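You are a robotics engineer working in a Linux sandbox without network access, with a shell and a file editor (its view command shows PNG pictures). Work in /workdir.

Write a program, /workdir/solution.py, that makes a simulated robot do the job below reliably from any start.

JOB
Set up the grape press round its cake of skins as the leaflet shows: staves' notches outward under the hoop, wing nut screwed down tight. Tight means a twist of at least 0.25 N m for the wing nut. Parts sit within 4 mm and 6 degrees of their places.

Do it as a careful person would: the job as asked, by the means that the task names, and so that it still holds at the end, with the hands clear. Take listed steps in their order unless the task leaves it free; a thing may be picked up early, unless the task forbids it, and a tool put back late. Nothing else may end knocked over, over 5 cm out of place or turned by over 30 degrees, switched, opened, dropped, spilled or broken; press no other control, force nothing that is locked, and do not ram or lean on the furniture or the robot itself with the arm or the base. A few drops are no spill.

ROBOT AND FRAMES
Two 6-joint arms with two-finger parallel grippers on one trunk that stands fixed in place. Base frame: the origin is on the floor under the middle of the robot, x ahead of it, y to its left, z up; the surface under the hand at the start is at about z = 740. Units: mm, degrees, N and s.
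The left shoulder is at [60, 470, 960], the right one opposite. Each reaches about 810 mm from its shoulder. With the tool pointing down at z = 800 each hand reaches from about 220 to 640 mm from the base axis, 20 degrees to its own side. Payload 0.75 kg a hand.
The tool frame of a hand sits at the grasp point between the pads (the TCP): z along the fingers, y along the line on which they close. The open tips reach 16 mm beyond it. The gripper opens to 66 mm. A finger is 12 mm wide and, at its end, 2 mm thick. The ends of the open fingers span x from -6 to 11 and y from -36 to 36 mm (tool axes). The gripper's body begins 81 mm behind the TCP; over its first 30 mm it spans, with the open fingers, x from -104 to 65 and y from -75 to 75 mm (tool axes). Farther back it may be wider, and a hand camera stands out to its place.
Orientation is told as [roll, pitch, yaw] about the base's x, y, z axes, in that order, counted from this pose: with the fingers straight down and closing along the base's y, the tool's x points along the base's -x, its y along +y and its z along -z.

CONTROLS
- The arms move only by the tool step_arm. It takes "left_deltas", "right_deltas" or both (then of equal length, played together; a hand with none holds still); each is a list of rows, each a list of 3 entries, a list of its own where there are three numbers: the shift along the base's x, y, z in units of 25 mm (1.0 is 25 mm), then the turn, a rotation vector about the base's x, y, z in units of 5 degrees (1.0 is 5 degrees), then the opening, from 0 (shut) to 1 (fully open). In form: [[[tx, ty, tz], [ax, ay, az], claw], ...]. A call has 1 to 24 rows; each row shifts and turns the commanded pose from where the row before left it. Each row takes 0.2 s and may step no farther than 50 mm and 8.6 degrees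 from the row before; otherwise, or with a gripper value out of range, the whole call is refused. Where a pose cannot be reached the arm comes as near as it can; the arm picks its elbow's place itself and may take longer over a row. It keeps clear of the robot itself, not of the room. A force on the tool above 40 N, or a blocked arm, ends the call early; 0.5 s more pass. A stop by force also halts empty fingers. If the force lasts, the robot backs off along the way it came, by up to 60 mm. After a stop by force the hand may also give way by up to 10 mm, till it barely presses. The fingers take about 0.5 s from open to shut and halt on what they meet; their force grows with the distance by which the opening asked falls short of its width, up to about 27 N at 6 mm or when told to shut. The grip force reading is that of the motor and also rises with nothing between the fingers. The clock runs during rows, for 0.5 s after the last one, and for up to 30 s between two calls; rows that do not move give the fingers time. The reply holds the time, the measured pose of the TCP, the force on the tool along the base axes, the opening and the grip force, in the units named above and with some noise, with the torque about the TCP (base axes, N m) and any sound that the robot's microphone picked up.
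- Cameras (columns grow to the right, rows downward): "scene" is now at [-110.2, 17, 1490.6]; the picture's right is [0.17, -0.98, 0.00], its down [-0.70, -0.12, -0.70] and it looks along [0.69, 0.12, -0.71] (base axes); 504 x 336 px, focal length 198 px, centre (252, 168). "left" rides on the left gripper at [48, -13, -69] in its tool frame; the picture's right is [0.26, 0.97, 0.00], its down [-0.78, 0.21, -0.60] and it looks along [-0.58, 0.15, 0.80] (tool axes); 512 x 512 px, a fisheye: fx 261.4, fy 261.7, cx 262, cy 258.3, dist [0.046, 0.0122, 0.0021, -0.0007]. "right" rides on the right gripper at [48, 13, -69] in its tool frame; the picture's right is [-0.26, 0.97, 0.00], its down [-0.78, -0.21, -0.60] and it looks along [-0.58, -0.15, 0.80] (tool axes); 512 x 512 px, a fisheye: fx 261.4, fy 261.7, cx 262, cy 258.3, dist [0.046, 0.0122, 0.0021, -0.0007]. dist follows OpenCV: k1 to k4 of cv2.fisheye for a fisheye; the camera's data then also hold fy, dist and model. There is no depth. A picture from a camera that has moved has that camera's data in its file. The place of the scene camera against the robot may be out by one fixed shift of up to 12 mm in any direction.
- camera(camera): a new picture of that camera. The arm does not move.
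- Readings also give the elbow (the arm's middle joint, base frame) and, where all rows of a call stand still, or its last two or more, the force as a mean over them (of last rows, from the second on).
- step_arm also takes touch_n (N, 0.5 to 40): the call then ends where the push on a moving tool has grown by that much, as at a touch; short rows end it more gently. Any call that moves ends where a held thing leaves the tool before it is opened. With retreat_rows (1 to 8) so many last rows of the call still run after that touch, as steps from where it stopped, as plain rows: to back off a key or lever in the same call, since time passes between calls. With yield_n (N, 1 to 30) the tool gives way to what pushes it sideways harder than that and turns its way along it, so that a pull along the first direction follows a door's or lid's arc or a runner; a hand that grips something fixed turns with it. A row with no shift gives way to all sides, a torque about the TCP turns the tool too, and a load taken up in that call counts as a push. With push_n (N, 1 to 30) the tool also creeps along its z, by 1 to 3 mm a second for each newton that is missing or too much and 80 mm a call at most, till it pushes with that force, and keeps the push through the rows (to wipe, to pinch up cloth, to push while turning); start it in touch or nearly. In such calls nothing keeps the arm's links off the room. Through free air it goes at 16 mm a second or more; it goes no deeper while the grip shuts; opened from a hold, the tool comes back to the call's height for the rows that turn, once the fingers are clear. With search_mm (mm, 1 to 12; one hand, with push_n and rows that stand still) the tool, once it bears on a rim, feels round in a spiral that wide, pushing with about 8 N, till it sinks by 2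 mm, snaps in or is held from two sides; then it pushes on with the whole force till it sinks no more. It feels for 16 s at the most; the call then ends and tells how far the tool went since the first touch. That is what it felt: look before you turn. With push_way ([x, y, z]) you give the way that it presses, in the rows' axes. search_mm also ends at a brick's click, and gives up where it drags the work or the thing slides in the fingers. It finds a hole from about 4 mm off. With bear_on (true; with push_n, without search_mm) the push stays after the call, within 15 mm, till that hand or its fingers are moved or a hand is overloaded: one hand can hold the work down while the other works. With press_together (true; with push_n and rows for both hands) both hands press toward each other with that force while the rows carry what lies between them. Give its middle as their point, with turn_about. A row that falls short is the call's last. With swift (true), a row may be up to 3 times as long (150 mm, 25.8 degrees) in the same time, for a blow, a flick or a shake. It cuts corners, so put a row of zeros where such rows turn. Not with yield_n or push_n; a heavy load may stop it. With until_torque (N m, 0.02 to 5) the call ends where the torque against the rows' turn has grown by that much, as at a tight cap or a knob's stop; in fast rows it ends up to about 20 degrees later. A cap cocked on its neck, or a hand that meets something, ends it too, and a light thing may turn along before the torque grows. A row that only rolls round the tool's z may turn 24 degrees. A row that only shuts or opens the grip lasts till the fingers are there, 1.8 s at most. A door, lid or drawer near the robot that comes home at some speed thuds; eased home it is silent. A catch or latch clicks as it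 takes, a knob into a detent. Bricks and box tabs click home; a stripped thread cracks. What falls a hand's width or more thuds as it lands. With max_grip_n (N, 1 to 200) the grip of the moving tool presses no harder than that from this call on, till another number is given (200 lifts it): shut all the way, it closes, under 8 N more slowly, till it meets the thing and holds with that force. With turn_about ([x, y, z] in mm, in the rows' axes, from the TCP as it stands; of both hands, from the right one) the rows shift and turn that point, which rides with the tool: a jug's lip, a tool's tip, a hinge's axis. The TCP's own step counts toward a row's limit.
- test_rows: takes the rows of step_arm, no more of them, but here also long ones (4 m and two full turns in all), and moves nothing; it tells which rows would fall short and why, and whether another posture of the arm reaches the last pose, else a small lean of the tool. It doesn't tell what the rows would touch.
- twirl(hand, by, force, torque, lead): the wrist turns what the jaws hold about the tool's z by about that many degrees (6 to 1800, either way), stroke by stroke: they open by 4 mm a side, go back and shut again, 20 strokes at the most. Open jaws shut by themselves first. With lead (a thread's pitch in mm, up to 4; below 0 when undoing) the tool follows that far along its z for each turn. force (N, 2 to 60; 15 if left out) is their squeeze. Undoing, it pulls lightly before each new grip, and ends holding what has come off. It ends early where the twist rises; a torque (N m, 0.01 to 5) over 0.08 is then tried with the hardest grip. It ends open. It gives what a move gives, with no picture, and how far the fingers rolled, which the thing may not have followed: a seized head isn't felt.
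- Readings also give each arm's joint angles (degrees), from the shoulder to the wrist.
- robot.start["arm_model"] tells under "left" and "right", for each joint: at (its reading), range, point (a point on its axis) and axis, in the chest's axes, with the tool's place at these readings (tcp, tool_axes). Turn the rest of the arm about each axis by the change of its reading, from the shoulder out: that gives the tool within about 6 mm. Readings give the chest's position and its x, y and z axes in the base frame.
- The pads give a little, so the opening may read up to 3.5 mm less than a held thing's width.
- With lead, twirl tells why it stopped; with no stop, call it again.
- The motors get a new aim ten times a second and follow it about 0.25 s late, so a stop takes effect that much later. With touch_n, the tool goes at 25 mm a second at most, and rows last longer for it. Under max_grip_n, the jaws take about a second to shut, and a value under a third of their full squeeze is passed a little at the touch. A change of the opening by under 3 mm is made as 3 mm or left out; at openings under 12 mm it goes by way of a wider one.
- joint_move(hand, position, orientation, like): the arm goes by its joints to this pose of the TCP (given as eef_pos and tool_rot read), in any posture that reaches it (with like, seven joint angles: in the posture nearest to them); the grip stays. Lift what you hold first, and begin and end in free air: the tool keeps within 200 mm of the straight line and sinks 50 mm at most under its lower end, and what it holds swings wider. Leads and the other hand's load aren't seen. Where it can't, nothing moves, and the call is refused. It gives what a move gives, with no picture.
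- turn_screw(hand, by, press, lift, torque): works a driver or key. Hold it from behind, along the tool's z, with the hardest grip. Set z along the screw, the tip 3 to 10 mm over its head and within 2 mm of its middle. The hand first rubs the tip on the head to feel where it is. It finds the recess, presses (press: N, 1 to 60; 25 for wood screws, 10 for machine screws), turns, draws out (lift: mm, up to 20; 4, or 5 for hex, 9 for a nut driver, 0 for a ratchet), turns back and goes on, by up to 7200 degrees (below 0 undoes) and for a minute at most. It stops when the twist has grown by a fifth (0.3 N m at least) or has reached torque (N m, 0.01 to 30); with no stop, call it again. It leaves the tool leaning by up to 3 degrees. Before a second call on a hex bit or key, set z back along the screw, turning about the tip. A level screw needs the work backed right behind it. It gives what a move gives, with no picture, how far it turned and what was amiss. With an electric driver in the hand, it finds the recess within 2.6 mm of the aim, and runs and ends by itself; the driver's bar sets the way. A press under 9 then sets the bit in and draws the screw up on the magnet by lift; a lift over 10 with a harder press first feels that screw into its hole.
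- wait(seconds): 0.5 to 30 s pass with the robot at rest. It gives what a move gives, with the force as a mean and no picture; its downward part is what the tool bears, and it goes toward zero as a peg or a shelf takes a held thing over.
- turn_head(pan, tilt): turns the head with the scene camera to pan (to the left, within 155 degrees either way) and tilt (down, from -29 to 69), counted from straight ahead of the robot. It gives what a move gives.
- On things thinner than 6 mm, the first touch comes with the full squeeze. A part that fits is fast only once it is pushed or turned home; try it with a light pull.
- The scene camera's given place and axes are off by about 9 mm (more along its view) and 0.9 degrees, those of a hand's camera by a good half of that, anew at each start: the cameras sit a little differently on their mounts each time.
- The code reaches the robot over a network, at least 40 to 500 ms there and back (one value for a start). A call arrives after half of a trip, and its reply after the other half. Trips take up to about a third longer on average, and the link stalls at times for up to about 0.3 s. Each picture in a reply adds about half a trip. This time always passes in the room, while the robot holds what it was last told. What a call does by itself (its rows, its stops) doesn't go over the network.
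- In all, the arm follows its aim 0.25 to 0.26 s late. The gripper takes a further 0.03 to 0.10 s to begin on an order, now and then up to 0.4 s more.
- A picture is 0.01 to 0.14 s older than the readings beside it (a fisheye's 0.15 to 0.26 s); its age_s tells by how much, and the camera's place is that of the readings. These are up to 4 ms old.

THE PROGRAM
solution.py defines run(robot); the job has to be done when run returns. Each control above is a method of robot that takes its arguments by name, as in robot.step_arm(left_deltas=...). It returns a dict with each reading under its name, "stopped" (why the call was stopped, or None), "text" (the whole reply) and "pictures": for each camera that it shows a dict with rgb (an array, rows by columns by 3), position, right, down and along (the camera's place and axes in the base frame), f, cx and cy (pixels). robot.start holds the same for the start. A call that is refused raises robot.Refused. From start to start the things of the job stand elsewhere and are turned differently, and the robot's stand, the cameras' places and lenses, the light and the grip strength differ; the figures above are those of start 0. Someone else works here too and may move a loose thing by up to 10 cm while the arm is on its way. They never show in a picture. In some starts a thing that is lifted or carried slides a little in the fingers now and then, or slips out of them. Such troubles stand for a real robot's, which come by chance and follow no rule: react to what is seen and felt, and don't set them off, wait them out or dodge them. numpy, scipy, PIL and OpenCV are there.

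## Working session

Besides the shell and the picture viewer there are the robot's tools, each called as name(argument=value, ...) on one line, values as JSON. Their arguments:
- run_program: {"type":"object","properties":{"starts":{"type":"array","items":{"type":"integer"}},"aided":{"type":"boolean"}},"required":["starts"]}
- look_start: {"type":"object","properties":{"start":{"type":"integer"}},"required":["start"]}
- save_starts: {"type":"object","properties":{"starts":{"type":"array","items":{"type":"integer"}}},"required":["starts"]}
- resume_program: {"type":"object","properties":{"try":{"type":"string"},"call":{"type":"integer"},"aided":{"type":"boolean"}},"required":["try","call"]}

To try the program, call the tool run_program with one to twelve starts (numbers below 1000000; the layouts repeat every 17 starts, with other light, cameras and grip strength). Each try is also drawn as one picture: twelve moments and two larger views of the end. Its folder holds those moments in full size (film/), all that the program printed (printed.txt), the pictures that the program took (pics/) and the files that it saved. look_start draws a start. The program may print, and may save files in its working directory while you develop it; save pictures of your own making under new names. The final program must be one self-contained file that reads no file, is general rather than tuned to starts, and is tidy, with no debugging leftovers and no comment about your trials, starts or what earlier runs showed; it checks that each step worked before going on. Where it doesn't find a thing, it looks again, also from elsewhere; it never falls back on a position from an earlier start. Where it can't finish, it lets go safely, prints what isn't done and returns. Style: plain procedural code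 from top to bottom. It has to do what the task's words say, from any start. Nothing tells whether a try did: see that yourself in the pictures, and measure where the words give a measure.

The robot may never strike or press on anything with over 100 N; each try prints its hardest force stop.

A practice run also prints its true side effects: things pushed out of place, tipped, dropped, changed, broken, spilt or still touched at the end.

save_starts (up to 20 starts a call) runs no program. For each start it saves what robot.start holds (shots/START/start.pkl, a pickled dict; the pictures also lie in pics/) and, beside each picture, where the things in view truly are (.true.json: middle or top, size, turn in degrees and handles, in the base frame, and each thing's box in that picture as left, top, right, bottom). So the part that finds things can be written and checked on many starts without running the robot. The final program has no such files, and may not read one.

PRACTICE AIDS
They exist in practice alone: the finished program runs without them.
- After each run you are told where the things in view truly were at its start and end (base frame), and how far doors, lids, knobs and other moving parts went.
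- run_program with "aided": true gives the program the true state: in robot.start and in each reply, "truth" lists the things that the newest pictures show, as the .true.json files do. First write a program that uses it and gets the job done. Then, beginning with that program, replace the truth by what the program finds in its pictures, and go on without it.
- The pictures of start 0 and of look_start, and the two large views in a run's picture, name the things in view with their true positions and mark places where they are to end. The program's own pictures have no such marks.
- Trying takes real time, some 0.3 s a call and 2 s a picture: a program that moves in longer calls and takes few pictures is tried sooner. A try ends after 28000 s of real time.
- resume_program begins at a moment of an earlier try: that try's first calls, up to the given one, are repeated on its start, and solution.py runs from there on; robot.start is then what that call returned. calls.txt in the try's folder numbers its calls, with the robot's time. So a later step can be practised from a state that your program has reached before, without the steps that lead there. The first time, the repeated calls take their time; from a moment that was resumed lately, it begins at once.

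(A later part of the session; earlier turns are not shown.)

```bash
cd /workdir; cat src/i_handle.py src/z_run.py; cat dev/h.py dev/rec.py dev/full.py dev/res.py; cat dev/res.json
```

```text
# ------------------------------------------------------------------ taking and setting down

EMPTY = 1.2


def call_in_doubt(thing):
    """Has a loose thing looked at again before it is trusted."""
    thing.sightings, thing.visits, thing.elusive = 1, 0, False


def still_there(pic, thing):
    """Measures a loose thing anew, and tells whether it is still about where it was.

    One that was missed before, and has since been seen from elsewhere, is just hard to make out.
    """
    before = where(thing)
    loosen(thing, [1.5, 1.5, 0.3, 0.2, 0.2, 1.5])
    if track(pic, thing, [doubt_of(thing, [7, 7, 0.3, 0.2, 0.2, 8])]):
        change = gap(inv(before) @ where(thing))
        return norm(change[:3]) < 12 and norm(change[3:]) < 15
    if thing.elusive and thing.sightings > 1:
        return True
    call_in_doubt(thing)
    thing.elusive = True
    return False


def rise(arm, height):
    """Lifts the hand straight up, and toward the shoulder where the arm is too short for that."""
    inward = (arm.shoulder - where(arm)[:3, 3]) * [1, 1, 0]
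    goals = [moved(where(arm), height * (UP + share * inward / norm(inward)))
             for share in (0, 0.15, 0.3, 0.6, 1)]
    return not glide(arm, next((goal for goal in goals if reachable(arm, goal)), goals[-1]), 8)


def pick(plan):
    """Takes a thing as planned, and tells whether it is in the hand."""
    arm, thing, grip = plan.arm, plan.thing, plan.grip

    def goal(height):
        return raised(turned(thing.kind, where(thing), plan.turn) @ grip.tool, height)

    opening = grip.width + 22 + abs(plan.turn) * (thing.kind not in (PLATE, HOOP)) / 2
    thing.facing = min(thing.facing, SURE_OF_FACING)
    clear_the_way(arm)
    set_opening(arm, min(opening, arm.opening))
    if not travel(arm, goal(HOVER)):
        return False
    set_opening(arm, opening)
    pic = take_picture(arm)
    if not (find_press(pic) and still_there(pic, thing)):
        return False
    settle(arm, goal(22), 2.5, PAD)
    if not still_there(take_picture(arm), thing):
        rise(arm, HOVER - 22)
        return False
    settle(arm, goal(5), 2, PAD)
    track(take_picture(arm), thing, [doubt_of(thing, [3, 3, 0.3, 0.2, 0.2, 3])])
    settle(arm, goal(0), 1.2, PAD)
    miss = gap(inv(where(arm)) @ goal(0)) * [1, 0, 1, 0, 1, 0]
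    set_opening(arm, 0)
    set_opening(arm, 0)
    if not -4.5 < arm.width - grip.width < 2.5:
        set_opening(arm, grip.width + 22)
        rise(arm, HOVER)
        call_in_doubt(thing)
        return False
    from_table, T = lies_flat(thing), where(thing)
    thing.facing *= T[2, 2] > 0.9
    put(thing, where(arm) @ nudge(miss) @ inv(grip.tool), arm, [1.5, 1.5, 1.5, 2.5, 2.5, 2.5])
    arm.held, arm.grip, arm.gripped = thing, grip, arm.width
    world.at_work, world.clues = True, {}
    note_load(arm)
    lift = HOVER if T[2, 3] < TABLE + 60 else thing.kind.lift
    if not (rise(arm, lift) and see_held(arm, 1)):
        return False
    if from_table and not is_secure(arm):
        say('  SLID')#DEV
        set_down(arm, resting(thing.kind, where(thing)))
    return arm.held is not None


def is_secure(arm):
    """Whether the pads still have the held thing well between them."""
    pad = apply(inv(arm.held.frame), [PAD])
    return arm.width > arm.gripped - 2 and distance_to(arm.held.kind, pad)[0] < 1.5


def check_grip(arm):
    """Notices a part that has slipped out of the hand."""
    if arm.held is not None and arm.width < EMPTY:
        say('  LOST')#DEV
        forget(arm.held)
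        arm.held = None
        set_opening(arm, 20)
        rise(arm, HOVER)


def slide_of(arm, size):
    """The covariance of a slide between the jaws, in the held thing's frame."""
    A = adjoint(inv(arm.held.frame) @ pose(PAD))
    return A @ np.diag(np.square([size, 0.15, size, 0.25, 2.5 * size, 0.25])) @ A.T


def see_held(arm, slide=0.3):
    """Measures the held thing and the press in one picture. After a carry, the slide is 1."""
    if arm.width < EMPTY:
        return False
    pic = take_picture(arm)
    loosen(world.base, [0.3, 0.3, 0, 0, 0, 0.2])
    world.cov[arm.held.at, arm.held.at] += slide_of(arm, slide)
    slight, far = [slide_of(arm, 3)], [slide_of(arm, 9)] * 2
    seen = track(pic, arm.held, slight + far * (slide >= 1)) or track(pic, arm.held, far)
    return find_press(pic) and seen


def carry(arm, seat):
    """Takes the held thing to the press, above its seat, and looks whether it is still held well."""
    sort = arm.held.kind
    outward = spin(z=heading(seat[:3, 3]))[:3, 0]
    place = moved(seat, sort.lift * UP + sort.aside * outward)
    return travel(arm, tool_for(arm, place)) and see_held(arm, 1) and is_secure(arm)


def held_grip(arm):
    return SimpleNamespace(tool=inv(arm.held.frame), width=arm.grip.width, cost=0,
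                           least_room=-1, fits=arm.grip.fits)


def tool_for(arm, place):
    """The tool pose that puts the held thing at this place of the press."""
    return where(world.base) @ place @ inv(arm.held.frame)


def error_from(arm, place):
    return gap(inv(where(world.base) @ place) @ where(arm.held))


def align(arm, place, slack):
    """Brings the held thing to a place of the press by sight, and tells whether it is about there."""
    for _ in range(4):
        goal = tool_for(arm, place)
        room = clearance(hand_points(arm.width), goal[None], scene_without())
        if room < -1 or not reachable(arm, goal):
            say('  align: no room',room,reachable(arm,goal))#DEV
            return False
        settle(arm, goal, slack, arm.held.frame[:3, 3], (1, 1, 0.5))
        if not see_held(arm):
            return False
        error = error_from(arm, place)
        shift, turn = norm(error[:3] * [1, 1, 0.5]), norm(error[3:])
        if shift < slack and turn < 1 + slack / 2:
            break
    if not(shift < slack + 2.5 and turn < 4): say('  align: off',error)#DEV
    return shift < slack + 2.5 and turn < 4


def feed(arm, places, pace=1.5):
    """Leads the held thing slowly through places of the press, where it may touch."""
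    tools = [where(arm)] + [tool_for(arm, place) for place in places]
    path = [q for A, B in zip(tools, tools[1:]) for q in straight(arm, A, B, pace)]
    return not follow(arm, path, free=False)


def press_down(arm, place):
    """Lowers the held thing to a place. The arm is soft: if it stops short, it is sent deeper."""
    for deeper in (0, 4, 8):
        feed(arm, [raised(place, -deeper)])
        if error_from(arm, place)[2] < 3:
            break
    say('  deeper',deeper,force(arm)) if deeper else 0#DEV


def let_go(arm, play):
    """Opens the jaws, as far as the play or the room allows, and lifts the hand off the thing."""
    thing, scene = arm.held, scene_without()
    tools = np.array([raised(where(arm), height) for height in (0, 15, 30)])
    while play > 6 and clearance(hand_points(arm.grip.width + play), tools, scene, 8).min() < 1.5:
        play -= 2
    put(thing, where(thing), None, [2, 2, 2, 2, 2, 2])
    unsettle_press()
    arm.held = None
    set_opening(arm, arm.grip.width + play)
    note_load(arm)
    rise(arm, HOVER)
    return thing


def set_down(arm, spot):
    """Stands the held thing on the table, without pressing: a stave tips at a touch."""
    def goal(height):
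        return raised(spot, height) @ inv(arm.held.frame)

    if norm((where(arm.held) - spot)[:2, 3]) < 15 or travel(arm, goal(HOVER)):
        see_held(arm, 1)
        settle(arm, goal(10), 2)
        see_held(arm)
        if arm.width < EMPTY:
            return False
        settle(arm, goal(2.2), 1.2, arm.held.frame[:3, 3])
        miss = gap(inv(raised(spot, 2.2)) @ where(arm.held))
        say('  before release',miss,force(arm))#DEV
        if norm(miss[:3]) < 5 and norm(miss[3:]) < 5:
            thing = let_go(arm, 20)
            put(thing, spot, None, [3, 3, 0.3, 0.2, 0.2, 3])
            return still_there(take_picture(arm), thing)
        rise(arm, HOVER)
    if arm.width > EMPTY:
        world.bad_spots.append(spot[:2, 3])
    return False


def stopover_for(arm, seats=()):
    """A place on the table for the held part: if possible, one that gives a better grip for these
    seats; at worst, one where it is set down just as it hangs in the jaws."""
    part, grip = arm.held, [held_grip(arm)]
    before = np.array([[0 if other is arm else np.inf] for other in world.arms])
    anyhow = np.zeros((2, len(part.kind.grips)))
    tool = pointing((0, 0, 0), 0, 15)
    points = np.vstack([FINGER_POINTS, apply(part.frame, part.kind.cloud)])
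    hanging = raised(tool, 1 - apply(tool, points)[:, 2].min()) @ part.frame
    return (seats and plan_stopover(part, grip, before, seat_costs(part.kind, seats).min(0))
            or plan_stopover(part, grip, before, anyhow)
            or best_stopover(part.kind, hanging, grip, before, anyhow, scene_without(part)))


def put_away(arm):
    """Sets down whatever the hand holds, where it is easy to take again."""
    for _ in range(5):
        check_grip(arm)
        stop = arm.held and stopover_for(arm)
        if stop:
            set_down(arm, stop.spot)


def shove(thing, site, way, far):
    """Pushes a thing of the press with the shut fingertips, from a free site of its own frame."""
    ahead = where(thing)[:3, :3] @ way
    start = pose(apply(where(thing), site))
    costs = (grip_costs(start, SHOVES, scene_without(), 0) + [push.cost for push in SHOVES]
             + grip_costs(moved(start, (far + 6) * ahead), SHOVES, scene_without(thing), 0))
    side, index = cheapest(costs)
    arm = world.arms[side]

    def goal(height):
        return pose(apply(where(thing), site) + height * UP) @ SHOVES[index].tool

    if costs.min() == np.inf or not clear_the_way(arm):
        return False
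    set_opening(arm, 0)
    if not travel(arm, goal(HOVER)):
        return False
    for height in (15, 0):
        find_press(take_picture(arm))
        settle(arm, goal(height), 1.2, TIP)
    here, steps = where(arm), np.arange(0, 20, 0.25)
    fingers = apply(inv(where(thing)) @ here, hand_points(0))
    free = sum(distance_to(thing.kind, fingers + step * way).min() > 0 for step in steps) / 4
    glide(arm, moved(here, (free + far) * ahead), 2, free=False)
    settle(arm, moved(here, (free + far) * ahead), 1.0, TIP)
    gone = (apply(where(arm), TIP) - apply(here, TIP)) @ ahead - free
    say('  shoved',arm.side,round(costs.min(),1),free,round(far,1),round(gone,1),force(arm))#DEV
    thing.frame = thing.frame @ pose(max(gone, 0) * way)
    loosen(thing, np.array([1, 1, 0, 0, 0, 0.7]) * (1 + far / 6))
    glide(arm, moved(where(arm), -5 * ahead), 3)
    return rise(arm, HOVER)


# ------------------------------------------------------------------ the job

def begin(robot):
    world.robot, world.cov, world.things = robot, np.zeros((0, 0)), []
    world.edge_votes, world.table_edge, world.bad_spots = 0, TABLE_AREA[0], []
    world.unseen, world.searched = np.ones(len(CELLS), bool), False
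    world.at_work, world.clues = False, {}
    world.dice = np.random.default_rng(0)
    world.arms = [new_arm(side, robot.start) for side in ("left", "right")]
    take_readings(robot.start)
    world.base = new_thing(BASE, pose((450, 0, TABLE)), None, [150, 150, 0.3, 0.1, 0.1, 20])
    world.things.append(world.base)


def free_far_parts(site):
    """Brings nearer the parts that the press would bar once it is built."""
    for _ in range(5):
        complete_stock()
        plan = next(filter(None, (plan_to_free(part, site) for part in loose_parts())), None)
        if plan is None:
            break
        say('free',plan.thing.kind.name,middle_of(plan.thing))#DEV
        pick(plan)
        put_away(plan.arm)


def make_room():
    """Sees to it that the arms reach all parts and slots, if need be by drawing the press near."""
    site = plan_site()
    for _ in range(4):
        free_far_parts(site)
        left = (inv(where(world.base)) @ site)[:3, 3] * [1, 1, 0]
        if norm(left) < 6:
            break
        say('draw',left,true_press())#DEV
        shove(world.base, 86 * left / norm(left) + 31 * UP, left / norm(left), norm(left))
        look_at_thing(world.base)
    return True


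def fit_staves():
    """Fills the slots, the farthest first, and looks whether all the staves still stand."""
    for _ in range(3):
        for seat in sorted(STAVE_SEATS, key=lambda seat: -(where(world.base) @ seat)[0, 3]):
            filled = any(np.allclose(stave.seat, seat) for stave in seated(STAVE))
            if not (filled or fill(STAVE, [seat])):
                return False
        if all([is_seated(stave, stave.seat) for stave in survey_staves(world.arms)]):
            return True
    return False


def fit_hoop():
    if not fill(HOOP, all_turns(HOOP_SEAT, 180)):
        return False
    straighten_staves()
    return True


def fit_boards():
    return all(fill(BOARD, [seat]) for seat in BOARD_SEATS)


def fit_blocks():
    if not all(fill(BLOCK, all_turns(seat, 180)) for seat in BLOCK_SEATS):
        return False
    centre_blocks(1.8)
    return True


def fit_plate():
    if not fill(PLATE, all_turns(PLATE_SEAT, 20)):
        return False
    centre_blocks(2.6)
    return True


def fit_nut():
    return fill(NUT, all_turns(NUT_SEAT, 20))


def tighten_nut():
    return screw_down(seated(NUT)[0])


def check_press():
    """Looks whether the blocks, which alone are free to shift, have kept their places."""
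    return abs(offset_of(survey_blocks())[0]) < 4


def run(robot):
    begin(robot)
    steps = [("finding the press", first_look), ("making room", make_room),
             ("the staves", fit_staves), ("the hoop", fit_hoop), ("the boards", fit_boards),
             ("the blocks", fit_blocks), ("the plate", fit_plate), ("starting the nut", fit_nut),
             ("tightening the nut", tighten_nut), ("keeping the blocks even", check_press)]
    try:
        while steps and steps[0][1]():
            steps.pop(0)
    except robot.Refused as refusal:
        print("The robot refused a move:", refusal)
    for arm in world.arms:
        put_away(arm)
        park(arm)
    print("Not done: " + ", ".join(name for name, _ in steps) if steps else "The press is set up.")
"""offline harness: from h import *; sol = the solution's namespace"""
import os; os.environ['OPENBLAS_NUM_THREADS']='1'
import sys,pickle,time,glob; sys.path.insert(0,'/workdir/dev')
import build
open(f'/workdir/tmp/sol{os.getpid()}','w').write(build.source(['/workdir/dev/rec.py']));os.replace(f'/workdir/tmp/sol{os.getpid()}','/workdir/tmp/sol.py');sys.path.insert(0,'/workdir/tmp')
from sol import *
import sol
cv2.setNumThreads(1)
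def load(run):
    run=run.replace(":","_start")
    out=[]
    with open(sorted(glob.glob(f'/workdir/runs/{run}*/log.pkl'))[0],'rb') as f:
        while 1:
            try: out.append(pickle.load(f))
            except EOFError: return out
def drawn(pic,things=None,size=512,box=None):
    im=(255*(pic.smooth[:,:,::-1]/255.)**0.65).astype('u1')
    c,h=(np.array([256,256.]),256) if box is None else box
    s=size/(2*h);M=np.array([[s,0,size/2-s*c[0]],[0,s,size/2-s*c[1]]]);im=cv2.warpAffine(im,M,(size,size),flags=cv2.INTER_CUBIC if s>1 else cv2.INTER_AREA)
    for t in world.things if things is None else things:
        T=where(t);r=outline(pic,t.kind.solids,inv(where(pic.camera))@T,occluders(pic,t.kind,T,[t]),4 if s<2 else 2.5)
        for u in r.uv@M[:,:2].T+M[:,2]: cv2.circle(im,(int(round(u[0])),int(round(u[1]))),0 if s<3 else 1,(0,255,0),-1)
    return im[::-1,::-1].copy()
def sheet(ims,c,name='/workdir/tmp/a.png'):
    ims=list(ims)
    while len(ims)%c: ims.append(ims[0]*0)
    cv2.imwrite(name,np.vstack([np.hstack(ims[i:i+c]) for i in range(0,len(ims),c)]))
def pictures(run,after=True):
    """yields (call number, pic) with the world as it was just after (or before) that picture was used"""
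    L=load(run)
    for i,(name,k,r) in enumerate(L):
        if name=='camera' and L[i-1][0]=='world':
            n=L[i-1][1]['n']+1;b=L[i+1][2] if after and i+1<len(L) and L[i+1][2] else L[i-1][2]
            def get(b=b,r=r,k=k,pre=L[i-1][2]):
                load_world(pre);reads=[(a.read,a.width) for a in world.arms];load_world(b)
                for a,(rd,w) in zip(world.arms,reads): a.read,a.width=rd,w
                arm=world.arms[k['camera']=='right'];world.robot=SimpleNamespace(camera=lambda camera:r,truth=r.get('truth'),n=n,last=r)
                keep=sol.fade_play
                if b is not pre: sol.fade_play=lambda arm:None
                pic=take_picture(arm);sol.fade_play=keep;return pic
            yield n,get


import pickle,time,io,sys
np.set_printoptions(precision=1,suppress=True,linewidth=170)
KINDS={k.name:k for k in (BASE,STAVE,HOOP,BOARD,BLOCK,PLATE,NUT,RACK,LEAFLET,JUG)}
NAMES={'press base':BASE,'oak stave':STAVE,'iron hoop':HOOP,'half board':BOARD,'dark block':BLOCK,'pressure plate':PLATE,'wing nut':NUT,'stave holder':RACK}
def dump_world():
    f=io.BytesIO();p=pickle.Pickler(f);ids={id(k):n for n,k in KINDS.items()};p.persistent_id=lambda o:ids.get(id(o))
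    p.dump({k:v for k,v in vars(world).items() if k not in('robot','reply','clues')});return f.getvalue()
def load_world(b):
    _load(b);vars(world).setdefault('at_work',True);vars(world).setdefault('clues',{})
    for t in world.things+[a.camera for a in world.arms]: vars(t).setdefault("failures",0);vars(t).setdefault("elusive",False)
def _load(b):
    u=pickle.Unpickler(io.BytesIO(b));u.persistent_load=KINDS.get;vars(world).update(u.load())
class Recorder:
    def __init__(s,robot): s.r=robot;s.start=s.last=robot.start;s.Refused=robot.Refused;s.f=open('log.pkl','wb');s.n=s.t=0;s.truth=robot.start.get('truth');s.put('start',{},robot.start)
    def put(s,*e): pickle.dump(e,s.f);s.f.flush()
    def __getattr__(s,name):
        def call(**k):
            if s.n and hasattr(world,'arms'): s.put('world',{'n':s.n},dump_world() if s.prev=='camera' or name=='camera' else None)
            r=getattr(s.r,name)(**k);s.n+=1;s.prev=name;s.last=r if 'time' in r else s.last;s.t=s.last.get('time',0);s.truth=r.get('truth',s.truth)
            q=dict(r)
            if name!='camera': q['pictures']={}
            s.put(name,k,q);return r
        return call
def save(tag): open(f'ck_{tag}.pkl','wb').write(pickle.dumps((world.robot.n,dump_world())));say('checkpoint',tag)
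def resume(robot,path):
    n,b=pickle.load(open('/workdir/runs/'+path,'rb'));load_world(b);world.robot=Recorder(robot);world.robot.n=n;world.robot.prev=None
    for a in world.arms:
        if path<'036': a.lag=a.lag-load_on(a,a.read)*SAG;a.friction=FRICTION;a.lag_cov=np.array([np.diag([.2,(f/8)**2]) for f in FRICTION])
def say(*a): print(f"[{world.robot.n} {world.robot.t:.0f}s]",*a,flush=True)
def force(arm): return np.array(world.robot.last[arm.side+'_contact_force'])
def truth_of(thing):
    c=[t for t in world.robot.truth or [] if NAMES.get(t['name']) is thing.kind];b=[t for t in world.robot.truth or [] if t['name']=='press base']
    if not c or not b: return None
    t=min(c,key=lambda t:norm(middle_of(thing)-t['centre']));return 'true-base',np.array(t['centre'])-b[0]['centre'][:2]-0 if 0 else np.array(t['centre'])-[*b[0]['centre'][:2],TABLE],t['yaw'],t['tilt'],'est',middle_of(thing)-where(world.base)[:3,3]
def compare(truth,things=None):
    out=[];free=list(things or world.things)
    for t in truth:
        k=NAMES.get(t['name']);c=[a for a in free if a.kind is k]
        a=min(c,key=lambda a:norm(middle_of(a)-t['centre']),default=None)
        if a is None or norm(middle_of(a)-t['centre'])>40: out.append(f"MISS {t['name']} {t['centre']}");continue
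        free.remove(a);d=middle_of(a)-t['centre'];y=wrap(heading(where(a)[:3,0])-t['yaw'],k.turns) if k is not PLATE else 0
        out.append(f"{k.name[:2]}({d[0]:.0f},{d[1]:.0f},{y:.0f})"+("L" if where(a)[2,2]<.9 else "")+("?" if a.sightings<2 else "")+(f"f{a.facing:.0f}" if k is STAVE else ''))
    return ' '.join(out+[f"{'EXTRA ' if a.kind in NAMES.values() and a.kind is not RACK else ''}{a.kind.name[:4]}{where(a)[:2,3].round()}#{a.sightings}" for a in free])
def true_press():
    T=world.robot.truth or [];b=[t for t in T if t['name']=='press base']
    if not b: return ''
    c=np.array(b[0]['centre'][:2]);R=spin(z=-wrap(b[0]['yaw'],90))[:2,:2];o=[f"base {c} {b[0]['yaw']} est{where(world.base)[:2,3]-c}"]
    for t in T:
        d=R@(t['centre'][:2]-c)
        if norm(d)<75 and t is not b[0]: o.append(f"{norm(d):.0f}/{t['tilt']}" if 'stave' in t['name'] else f"{t['name'].split()[-1]}({d[0]:.1f},{d[1]:.1f},{t['centre'][2]-740:.0f},{wrap(t['yaw']-b[0]['yaw'],90):.0f},{t['tilt']})")
    return ' '.join(o)
def true_leans():
    T=world.robot.truth or [];b=[t for t in T if t['name']=='press base']
    if not b: return ''
    c=np.array(b[0]['centre'][:2]);R=spin(z=-wrap(b[0]['yaw'],90))[:2,:2]
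    S=sorted([(wrap(heading(R@(t['centre'][:2]-c))-10),norm(t['centre'][:2]-c),t['tilt']) for t in T if 'stave' in t['name'] and 'oak' in t['name']])
    return ' '.join(f"{61-r:.1f}/{t}" for a,r,t in S)
import traceback
_run,_fill,_pick,_set_down=run,fill,pick,set_down
def pick(plan):
    ok=_pick(plan);say('  pick',ok,plan.arm.width,gap(plan.arm.held.frame@plan.grip.tool) if plan.arm.held else '');return ok
def set_down(arm,spot):
    ok=_set_down(arm,spot);say('  set down',ok,spot[:2,3]);return ok
def fill(sort,seats):
    save(sort.name.split()[-1]+str(sum(t.parent is world.base for t in things_of(sort))))
    ok=_fill(sort,seats)
    if not ok: say('FAILED',sort.name)
    return ok
def run(robot):
    robot=Recorder(robot);robot.prev=None;t0=time.time();so=sys.stdout;sys.stdout=open('out.txt','w')
    try: _run(robot)
    except Exception: traceback.print_exc(file=sys.stdout)
    say(true_press());say('real',round(time.time()-t0),'cpu',round(time.process_time()));sys.stdout=so
    print(''.join(open('out.txt').readlines()[-3:])[-500:])
import os,json
def run(robot):
    ck,steps=json.load(open('/workdir/dev/res.json'))[os.getcwd().split('start')[-1]]
    t0=time.time();so=sys.stdout;sys.stdout=open('out.txt','w')
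    try:
        resume(robot,ck)
        for s in steps: say(s,eval(s))
    except Exception: traceback.print_exc(file=sys.stdout)
    say(true_press());say('real',round(time.time()-t0));sys.stdout=so
    print(''.join(open('out.txt').readlines()[-3:])[-400:])
{"62":["034_start62/ck_stave6.pkl",["fit_staves()"]],
 "64":["034_start64/ck_stave1.pkl",["fit_staves()","fit_hoop()"]],
 "53":["034_start53/ck_stave5.pkl",["fit_staves()","fit_hoop()"]],
 "59":["034_start59/ck_block1.pkl",["fill(BLOCK, all_turns(BLOCK_SEATS[1], 180))","fit_plate()","fit_nut()"]]}
```

```bash
cd /workdir; cat src/j_fit.py; sed -n 1,250p src/g_plan.py
```

```text
# ------------------------------------------------------------------ fitting the parts

def cornered(seat, end, tilt, out, along, height):
    """A stave over its slot, tilted so that the outer corner at one end of its foot is lowest."""
    corner = pose((6, 19 * end, 0))
    lean = spin(x=-6 * end * tilt, y=4 * tilt)
    return seat @ pose((out, along * end, height)) @ corner @ lean @ inv(corner)


def stave_entries(arm, seat):
    """The ways of tilting a stave that the hand has room for, the best first."""
    way = (where(world.base) @ seat)[:3, 3] - arm.shoulder
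    ahead = 1 if way @ (where(world.base) @ seat)[:3, 1] > 0 else -1
    points, scene, entries = hand_points(arm.width), scene_without(), []
    for end, tilt in ((ahead, 1), (ahead, 0.6), (-ahead, 1), (-ahead, 0.6)):
        tools = np.array([tool_for(arm, cornered(seat, end, tilt, *place))
                          for place in ((-2, -6, 22), (4, -6, 10), (1, 1, 9))])
        if np.isfinite(strain(arm, tools)).all() and clearance(points, tools, scene).min() > 1:
            entries.append((end, tilt))
    return (entries * 2 + [(ahead, 0)] * 2)[:2]


def insert_stave(arm, seat):
    """Dips a corner of the foot into the slot, slides it to the slot's corner and rights it."""
    if not carry(arm, seat):
        return False
    for end, tilt in stave_entries(arm, seat):
        def at(share, *place):
            return cornered(seat, end, share * tilt, *place)

        if not align(arm, at(1, -2, -6, 22) if tilt else raised(seat, 20), 1.8 if tilt else 0.6):
            return False
        if tilt:
            feed(arm, [at(1, -2, -6, 12), at(1, 4, -6, 11), at(1, -3, -6, 10.5), at(1, 4, -6, 9.5),
                       at(1, 0, -5, 9.5)])
            f1=error_from(arm,at(1,0,0,0))[:3]#DEV
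            feed(arm, [at(1, 1, 2.5, 9)])
            f2=error_from(arm,at(1,0,0,0))[:3]#DEV
        feed(arm, [at(0, 0, 1.5 * (tilt > 0), 7.5)])
        f3=error_from(arm,seat)[:3],force(arm)#DEV
        if error_from(arm, seat)[2] < 14:
            feed(arm, [at(0, 0, 0, 1)])
        felt = error_from(arm, seat)[2]
        seen = see_held(arm, 0.8)
        error = error_from(arm, seat)
        say('  entry',end,tilt,*((f1,f2) if tilt else ()),*f3,'felt',felt.round(1),seen,error[:3])#DEV
        if max(felt, error[2]) < 9 and norm(error[:2]) < 6 and arm.width > EMPTY:
            return True
        glide(arm, raised(where(arm), 26 - felt), 3)
        if not see_held(arm, 0.8):
            return False
    return False


def lower_part(arm, seat):
    """Lines a part up over the mouth of its seat, eases it in, and lowers it the rest of the way."""
    sort = arm.held.kind
    entry = seat @ pose((-1.6 if sort is BOARD else 0, 0, 0))
    if not carry(arm, seat):
        return False
    for _ in range(4):
        if not align(arm, raised(entry, sort.mouth + 6), sort.slack):
            return False
        say('  aligned',error_from(arm,seat),force(arm),gap(arm.held.frame@arm.grip.tool))#DEV
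        for step, height in enumerate(np.linspace(-1, sort.mouth - 7, 1 + int(sort.mouth / 15))[::-1]):
            place = raised(seat if step else entry, height)
            if step:
                press_down(arm, place)
            else:
                feed(arm, [place])
            pre=error_from(arm,seat)[:3]#DEV
            if not see_held(arm, 0.8):
                return False
            error = error_from(arm, seat)
            say('  lower',round(height),pre,error,force(arm))#DEV
            if error[2] > height + (6 if step else 4):
                break
        else:
            if norm(error[:2]) < 3 and norm(error[3:]) < 4:
                return True
        feed(arm, [raised(entry, sort.mouth + 6)], 3)
    return False


def lower_hoop(arm, seat):
    """Sinks the hoop round the staves until only the side in the fingers is still at their tops."""
    if not carry(arm, seat):
        return False
    for _ in range(4):
        if not align(arm, raised(seat, HOOP.mouth + 7), HOOP.slack):
            return False
        say('  aligned',error_from(arm,seat),force(arm),gap(arm.held.frame@arm.grip.tool))#DEV
        tips = apply(inv(arm.held.frame), FINGER_POINTS)
        side = spin(z=45 * round(heading(apply(inv(arm.held.frame), PAD)) / 45))[:3, 0]
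        level = raised(seat, HOOP.mouth - max(tips[:, 2].min(), 0) + 2)
        sunk = level @ pose(62 * side, 6 * np.cross(side, UP)) @ pose(-62.4 * side)
        feed(arm, [level, sunk])
        if not see_held(arm, 0.8):
            return False
        say('  fed',error_from(arm,sunk))#DEV
        if error_from(arm, sunk)[2] < 4.5 and not align(arm, sunk, 1.0):
            return False
        error = error_from(arm, sunk)
        say('  sunk',tips[:,2].min().round(1),side,error,force(arm),gap(arm.held.frame@arm.grip.tool))#DEV
        if error[2] < 4.5 and norm(error[:2]) < 3.5:
            return True
        feed(arm, [raised(seat, HOOP.mouth + 7)], 3)
    return False


def start_nut(arm, seat):
    """Sets the nut squarely on the spindle and presses it until its thread has taken."""
    if not carry(arm, seat):
        return False
    for _ in range(4):
        if not align(arm, raised(seat, NUT.mouth + 6), NUT.slack):
            return False
        say('  aligned',error_from(arm,seat),force(arm),gap(arm.held.frame@arm.grip.tool))#DEV
        press_down(arm, raised(seat, -2))
        if not see_held(arm, 0.8):
            return False
        error = error_from(arm, seat)
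        say('  pressed',error,force(arm),gap(arm.held.frame@arm.grip.tool))#DEV
        if error[2] < 2 and norm(error[:2]) < 2.5:
            return True
        feed(arm, [raised(seat, NUT.mouth + 6)], 3)
    return False


def offset_of(part):
    """How far the middle of a part on the press is shifted and turned from its seat."""
    middle = pose(part.kind.middle)
    return gap(inv(part.seat @ middle) @ part.frame @ middle)


def is_seated(part, seat, arm=None):
    """Looks whether a part lies in its seat; if no view shows it there, it counts as loose."""
    sort, found = part.kind, where(world.base) @ seat
    part.seat, middle = seat, pose(sort.middle)
    for attempt in range(3):
        put(part, where(world.base) @ seat, world.base, [1, 1, 0.5, 1, 1, 1.5])
        pic = take_picture(arm) if arm and not attempt else look_at_thing(part)
        if pic and find_press(pic) and track(pic, part, [doubt_of(part, [3, 3, 5, 4, 4, 5])] * 2):
            error, found = offset_of(part), where(part)
            say('  seated?',error,truth_of(part))#DEV
            across = error[:2] / [2.5 if sort is BLOCK else 1, 1]
            if norm(across) < 3.4 and abs(error[2]) < 3 and norm(error[3:]) < 5:
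                level = nudge(error * [1, 1, 0, 0, 0, 1] * (sort is not STAVE))
                put(part, where(world.base) @ seat @ middle @ level @ inv(middle), world.base,
                    [0.6, 0.6, 0.2, 0.4, 0.4, 0.8])
                return True
        say('  not seen in seat')#DEV
    put(part, found, None, [2, 2, 2, 2, 2, 2])
    call_in_doubt(part)
    return False


def survey(parts, spread, sites, arms):
    """Measures parts on the press that may have moved by this spread; gives those not seen."""
    doubt, unseen = np.diag(np.square(spread)), parts
    for part in parts:
        world.cov[part.at, part.at] += doubt
    points = np.vstack([apply(where(part), sites) for part in parts])
    for arm in arms:
        pic = look_at(points, None, [arm])
        seen = [part.at for part in parts if pic and track(pic, part, [1.5 * doubt])]
        unseen = [part for part in unseen if part.at not in seen]
    return unseen


def lean_of(stave):
    """How far the top of a seated stave leans inward."""
    return -apply(inv(stave.seat) @ stave.frame, (0, 0, 102))[0]


def survey_staves(arms):
    unseen = survey(seated(STAVE), [0.2, 0.2, 0, 0.5, 1.2, 0.3], [(-4, 0, 102)], arms)
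    say('  leans',len(unseen),np.array([lean_of(t) for t in sorted(seated(STAVE),key=lambda t:heading(t.seat[:3,3]))]),true_leans())#DEV
    return unseen


def pinch(stave):
    """Pinches a leaning stave to the hoop: if merely pushed, it would drag the hoop along."""
    costs = grip_costs(where(world.base) @ stave.seat, PINCHES, scene_without(), 18)
    side, index = cheapest(costs + [grip.cost for grip in PINCHES])
    arm, grip = world.arms[side], PINCHES[index]

    def goal(height):
        return raised(where(world.base) @ stave.seat, height) @ grip.tool

    if costs.min() == np.inf or not clear_the_way(arm):
        return None
    set_opening(arm, grip.width + 18)
    if not travel(arm, goal(HOVER)):
        return None
    for height in (20, 0, 0):
        find_press(take_picture(arm))
        settle(arm, goal(height), 0.8, PAD)
    set_opening(arm, grip.width)
    say('  pinched',arm.side,round(costs.min(),1),arm.width,gap(inv(goal(0))@where(arm)),force(arm))#DEV
    set_opening(arm, grip.width + 18)
    unsettle_press()
    rise(arm, HOVER)
    return arm


def straighten_staves():
    """The hoop holds staves as it found them: rights those that would stop the boards."""
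    survey_staves(world.arms)
    for _ in range(6):
        worst = max(seated(STAVE), key=lean_of)
        arm = lean_of(worst) > 1.6 and pinch(worst)
        if not arm:
            break
        worst.frame = worst.seat
        survey_staves([arm])


def survey_blocks():
    """Measures the blocks from both sides, and gives the one that is farther off lengthwise."""
    ends = [(x, y, 23.6) for x in (-49, -30, 30, 49) for y in (-10, 10)]
    survey(seated(BLOCK), [2.5, 0.7, 0.1, 0.2, 0.2, 1], ends, world.arms)
    say('  blocks',*[offset_of(b)[[0,1,5]] for b in seated(BLOCK)],*[w for w in true_press().split() if 'block' in w])#DEV
    return max(seated(BLOCK), key=lambda block: abs(offset_of(block)[0]))


def centre_blocks(slack):
    """Nothing guides the blocks along their length: pushes them by an end until they are even."""
    for _ in range(5):
        block = survey_blocks()
        off = offset_of(block)[0]
        if abs(off) < slack:
            break
        end = np.array([np.sign(off), 0, 0])
        shove(block, 57 * end + 16 * UP, -end, 0.85 * abs(off))


def seat_for(arm, seats):
    """The seat that the held part can best be brought to in its present grip."""
    costs = seat_costs(arm.held.kind, seats, [held_grip(arm)])[:, world.arms.index(arm), 0]
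    return seats[costs.argmin()] if costs.min() < np.inf else None


def fill(sort, seats):
    """Gets a part of this kind into one of these seats, and tells whether it lies there."""
    fit = {STAVE.name: insert_stave, HOOP.name: lower_hoop, NUT.name: start_nut}.get(
        sort.name, lower_part)
    plan, tries, dead_ends = None, 0, 0
    for _ in range(28):
        for arm in world.arms:
            check_grip(arm)
        if plan is None or plan.arm.held is None:
            complete_stock(sort)
            plan, tries = plan_move(sort, seats), 0
            say(sort.name,*((plan.arm.side,plan.grip.width,'lean',np.degrees(np.arccos(-plan.grip.tool[2,2])).round(),'turn',plan.turn,'cost',round(plan.cost,1),'stop' if plan.spot is not None else '',middle_of(plan.thing)) if plan else ('NO PLAN',[middle_of(t) for t in things_of(sort) if t.parent is None])))#DEV
            if plan is None:
                dead_ends += 1
                if dead_ends == 4:
                    return False
                for thing in loose_parts(sort):
                    call_in_doubt(thing)
                for thing in loose_parts() if dead_ends > 1 else ():
                    forget(thing)
            elif not pick(plan):
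                plan.thing.failures += 1
            continue
        arm, tries = plan.arm, tries + 1
        direct = plan.spot is None and tries < 3 and is_secure(arm)
        seat = seat_for(arm, seats) if direct else None
        if seat is None:
            plan.thing.failures += plan.spot is None
            stop = stopover_for(arm, seats)
            if stop is None:
                return False
            set_down(arm, stop.spot)
        elif fit(arm, seat) and is_seated(let_go(arm, 6 if sort is HOOP else 12), seat, arm):
            return True
    return False


# ------------------------------------------------------------------ choosing grips

PAD, TIP = np.array([3.0, 0.0, 10.5]), np.array([3.0, 0.0, 16.7])
HOVER = 45.0


def grips(sites, azimuth, width, most_lean=60, cost=0.0, step=10, fits=True):
    """Grips with level jaws at these sites, leaning about the line on which they close.

    A grip that doesn't fit serves only to carry the thing to a better place.
    """
    return [SimpleNamespace(tool=pointing(site, azimuth + flip, lean) @ pose(-PAD), width=width,
                            cost=cost + (lean / 45) ** 2 + (lean < -5) * 0.5 + off,
                            least_room=1.5, fits=fits)
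            for site, off in sites for flip in (0, 180)
            for lean in range(-most_lean, most_lean + 1, step)]


STAVE.grips = (
    grips([((-2.5, y, 91.5), abs(y) / 25) for y in (-8, 0, 8)], 90, 7, 65, step=5)
    + grips([((0, 0, 70), 1)], 90, 12, 130, cost=2)
    + grips([((-2.5, 0, 88), 0), ((-3, 0, 70), 0.5), ((3, 0, 70), 0.5)], 0, 38, 130, cost=1))
PINCHES = grips([((0, y, 93), abs(y) / 10) for y in (-14, 0, 14)], 90, 12, 50)
HOOP.grips = [grip for side in (45, 90, 135) for grip in
              grips([(apply(spin(z=side), (65, 0, 11)), 0)], side + 90, 4.8, 40, step=5)]
BOARD.grips = grips([((26, y, 25), abs(y) / 30) for y in (-24, -12, 0, 12, 24)], 90, 14)
BLOCK.grips = grips([((x, 0, 17), (x / 30) ** 2) for x in (-32, -22, -12, 0, 12, 22, 32)], 0, 24)
PLATE.grips = grips([((0, 0, 15.5), 0)], 0, 34, 50, step=5)
NUT.grips = [grip for azimuth in (0, -22, 22) for grip in
             grips([((0, 0, 11), abs(azimuth) / 15)], azimuth, 32.2, 50, step=5)]
NUT.grips += grips([((x, 0, 26), 2) for x in (-24, 24)], 0, 8.2, fits=False)
SHOVES = [SimpleNamespace(tool=pointing((0, 0, 0), azimuth, lean, roll) @ pose(-TIP), width=0,
                          cost=(lean / 45) ** 2, least_room=1.5)
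          for azimuth in range(-80, 81, 20) for lean in range(0, 51, 10)
          for roll in range(-90, 91, 30)]


def cheapest(costs):
    """The arm and the grip with the least cost."""
    return np.unravel_index(costs.argmin(), costs.shape)


def turned(sort, T, angle):
    """The pose T, turned about the upright through the thing's middle."""
    axis = pose(apply(T, sort.middle))
    return axis @ spin(z=angle) @ inv(axis) @ T


def grip_strain(frame, choices, lift):
    """For each arm and grip, the cost of holding a thing at this frame and above it."""
    tools = frame @ np.array([grip.tool for grip in choices])
    return np.array([np.maximum(strain(arm, tools), strain(arm, raised(tools, lift)))
                     for arm in world.arms])


def grip_costs(frame, choices, scene, play, lift=HOVER, own=()):
    """The same, with a cost for nearness to other things when the jaws have this play."""
    least = min(grip.least_room for grip in choices)
    cost = grip_strain(frame, choices, lift)
    tools = frame @ np.array([grip.tool for grip in choices])
    widths = np.array([grip.width for grip in choices])
    for width in set(widths):
        points = hand_points(min(width + play, OPEN))
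        which = np.flatnonzero((widths == width) & np.isfinite(cost).any(0))
        room = np.where(clearance(points, tools[which], list(own), FAR) > 0.8, FAR, -FAR)
        for height in (0, 14, 30, HOVER):
            left = room > least
            room[left] = np.minimum(room[left], clearance(
                points, raised(tools[which[left]], height), scene, floor=8))
        cost[:, which] += np.where(room > least, 8 / np.maximum(room, 1), np.inf)
    return cost


def pick_options(thing, scene):
    """For each arm and grip, the least cost of taking the thing, and the turn that gives it.

    The jaws can turn an upright thing a little as they close on its broad sides.
    """
    sort, T = thing.kind, where(thing)
    turns = {0: 0}
    if sort is PLATE:
        turns = dict.fromkeys(range(0, 360, 15), 0)
    elif sort is HOOP:
        turns[180] = 0
    elif T[2, 2] > 0.9 and T[2, 3] < TABLE + 2.5:
        turns.update({-15: 1.5, 15: 1.5, -30: 4, 30: 4})
    costs = np.array([extra + grip_costs(turned(sort, T, angle), sort.grips, scene,
                                         22 + abs(angle) * (extra > 0) / 2, own=[(sort, T)])
                      + [np.inf if extra and grip.width > 30 else grip.cost for grip in sort.grips]
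                      for angle, extra in turns.items()])
    return costs.min(0), np.array(list(turns))[costs.argmin(0)]


def resting_spots(sort, rest, scene):
    """Free places on the table where a thing could be set down in this way, at several yaws."""
    grid = np.mgrid[max(world.table_edge + 55, 260):620:30, -330:331:30].reshape(2, -1).T
    clouds = np.vstack([apply(T, other.cloud[::6]) for other, T in scene])
    clouds = np.vstack([clouds[clouds[:, 2] < TABLE + 130, :2], *world.bad_spots])
    room = np.array([norm(clouds - spot, axis=1).min() for spot in grid])
    level = moved(rest, -apply(rest, sort.middle) * [1, 1, 0])
    spread = norm(apply(level, sort.cloud)[:, :2], axis=1).max()
    free = (room > spread + 14) & (grid[:, 0] > world.table_edge + spread + 10)
    return [pose((*spot, TABLE), (0, 0, yaw)) @ level
            for spot in grid[free] for yaw in range(0, 360, 20)]


def best_stopover(sort, rest, choices, before, after, scene):
    """Where to set a thing down, so that it can be taken again in a grip that suits its seat."""
    first = np.flatnonzero(np.isfinite(before).any(0))
    second = np.flatnonzero(np.isfinite(after).any(0))
    if not len(first) or not len(second):
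        return None
    before, given = before[:, first], [choices[i] for i in first]
    after = after[:, second] + [sort.grips[i].cost for i in second]
    wanted = [sort.grips[i] for i in second]
    spots = resting_spots(sort, rest, scene)
    hopes = [(before + grip_strain(spot, given, HOVER)).min()
             + (after + grip_strain(spot, wanted, HOVER)).min() for spot in spots]
    best = SimpleNamespace(cost=np.inf)
    for tried, index in enumerate(np.argsort(hopes)):
        if hopes[index] + 1.3 >= best.cost or (tried > 25 and best.cost < np.inf) or tried > 300:
            break
        spot = spots[index]
        down = before + grip_costs(spot, given, scene, 14)
        cost = down.min() + (after + grip_costs(spot, wanted, scene, 22, own=[(sort, spot)])).min()
        cost += sum(other is STAVE and norm((T - spot)[:3, 3]) < 110 for other, T in scene) / 2
        if cost < best.cost:
            side, grip = cheapest(down)
            best = SimpleNamespace(cost=cost, side=side, grip=first[grip], spot=spot)
    return best if best.cost < np.inf else None


def plan_stopover(thing, choices, before, after):
    """A stopover upright or, failing that, one from which the thing can be stood upright."""
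    sort, scene = thing.kind, scene_without(thing)
    stop = best_stopover(sort, sort.rests[0], choices, before, after, scene)
    spots = resting_spots(sort, sort.rests[0], scene)[::7]
    if stop or not spots or not np.isfinite(after).any():
        return stop
    after = np.min([grip_strain(spot, sort.grips, HOVER) for spot in spots], 0)
    for index, grip in enumerate(sort.grips):
        points = hand_points(grip.width + 14)
        after[:, index] += 5 if height_of(points, (spots[0] @ grip.tool)[None]) > 15 else np.inf
    return best_stopover(sort, nearest_rest(sort, where(thing)), choices, before, after, scene)


def seat_costs(sort, seats, choices=None, shift=(0, 0, 0)):
    """For each seat, arm and grip, the cost of bringing a thing there and seeing it well.

    A lens close to the spindle is blinded by it, and one straight over a stave misses its foot.
    """
    base, choices, costs = moved(where(world.base), shift), choices or sort.grips, []
    scene = scene_without(world.base) + [(BASE, base)]
    lenses = np.array([[(grip.tool @ arm.camera.frame)[:3, 3] for grip in choices]
                       for arm in world.arms])
    given = np.maximum(60 - norm(lenses[..., :2], axis=2), 0) / 12 * (sort is STAVE)
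    given += [0 if grip.fits else np.inf for grip in choices]
    for seat in seats:
        squint = np.maximum(70 - norm(apply(seat, lenses) - SPINDLE_TOP * UP, axis=2), 0) / 12
        costs.append(given + squint + grip_costs(raised(base @ seat, sort.short), choices, scene,
                                                 4, sort.lift - sort.short))
    return np.array(costs)


def as_plan(thing, turns, side, grip, cost, spot=None):
    return SimpleNamespace(thing=thing, arm=world.arms[side], grip=thing.kind.grips[grip],
                           turn=turns[side, grip], cost=cost, spot=spot)


def plan_move(sort, seats):
    """Which loose thing of this kind to take, and how, to fill one of these seats."""
    after = seat_costs(sort, seats).min(0)
    options, plans = [], []
    for thing in loose_parts(sort):
        before, turns = pick_options(thing, scene_without(thing))
        before += thing.failures * world.dice.uniform(0, 4, before.shape)
        options.append((thing, before, turns))
        plans.append(as_plan(thing, turns, *cheapest(before + after), (before + after).min()))
    if all(plan.cost > 11 for plan in plans):
        for thing, before, turns in sorted(options, key=lambda option: option[1].min())[:2]:
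            stop = plan_stopover(thing, sort.grips, before, after)
            if stop:
                plans.append(as_plan(thing, turns, stop.side, stop.grip, stop.cost + 5, stop.spot))
    best = min(plans, key=lambda plan: plan.cost, default=None)
    return best if best and best.cost < np.inf else None


def later_cost(part, site, *more):
    """The cost of taking a part when its turn comes, with the press at this site."""
    gone = [other for other in loose_parts() if ORDER.index(other.kind) <= ORDER.index(part.kind)]
    press = [(sort, site) for sort in (BASE, *more)]
    return pick_options(part, scene_without(world.base, *gone) + press)[0].min()


def plan_to_free(part, site):
    """How to move a part, if it could hardly be taken once the press is built at this site."""
    if later_cost(part, site, BUILT) < 13:
        return None
    before, turns = pick_options(part, scene_without(part))
    stop = plan_stopover(part, part.kind.grips, before, np.zeros(before.shape))
    return stop and as_plan(part, turns, stop.side, stop.grip, stop.cost, stop.spot)


def plan_site():
    """Where the press stands or, if it keeps slots or parts out of reach there, a little nearer."""
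    def effort(shift):
        site = moved(home, shift)
        if clearance(BASE.marks, site[None], scene_without(world.base)) < 3 and shift.any():
            return np.inf
        slots = seat_costs(STAVE, STAVE_SEATS, shift=shift) + [grip.cost for grip in STAVE.grips]
        parts = sum(min(later_cost(part, site), 30) for part in barred)
        return min(slots.min((1, 2)).max(), 30) + parts + norm(shift) / 20

    home = where(world.base)
    barred = [part for part in loose_parts() if later_cost(part, home) == np.inf]
    ways = [(arm.shoulder - home[:3, 3]) * [1, 1, 0] for arm in world.arms]
    shifts = [np.zeros(3)] + [far * way / norm(way) for far in (12, 22, 32) for way in ways]
    return home if effort(shifts[0]) < 5.2 else moved(home, min(shifts, key=effort))


# ------------------------------------------------------------------ where the parts belong

STAVE_SEATS = [spin(z=45 * k) @ pose((SLOT_RADIUS, 0, SLOT_FLOOR)) for k in range(8)]
HOOP_SEAT = pose((0, 0, SLOT_FLOOR + 80), (0, 0, 90))
BOARD_SEATS = [spin(z=yaw) @ pose((0.8, 0, CAKE_TOP)) for yaw in (90, -90)]
BLOCK_SEATS = [pose((x, 0, CAKE_TOP + 35.5), (0, 0, 90)) for x in (21.5, -21.5)]
PLATE_SEAT = pose((0, 0, CAKE_TOP + 59.5))
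NUT_SEAT = pose((0, 0, SPINDLE_TOP - 8))
# How high above its seat a part first meets the press, how far above and outside the seat it is
# first brought, and how well it has to be lined up.
STAVE.lift, STAVE.aside, HOOP.short = 42, 12, 25
HOOP.mouth, HOOP.lift, HOOP.aside, HOOP.slack = 22, 134, 0, 1.5
BOARD.mouth, BOARD.lift, BOARD.aside, BOARD.slack = 30, 58, 22, 1.0
BLOCK.mouth, BLOCK.lift, BLOCK.aside, BLOCK.slack = 6, 36, 16, 1.0
PLATE.mouth, PLATE.lift, PLATE.aside, PLATE.slack = 44, 80, 0, 0.8
NUT.mouth, NUT.lift, NUT.aside, NUT.slack = 8, 30, 0, 0.8


def all_turns(seat, step):
    return [seat @ spin(z=yaw) for yaw in range(0, 360, step)]
```

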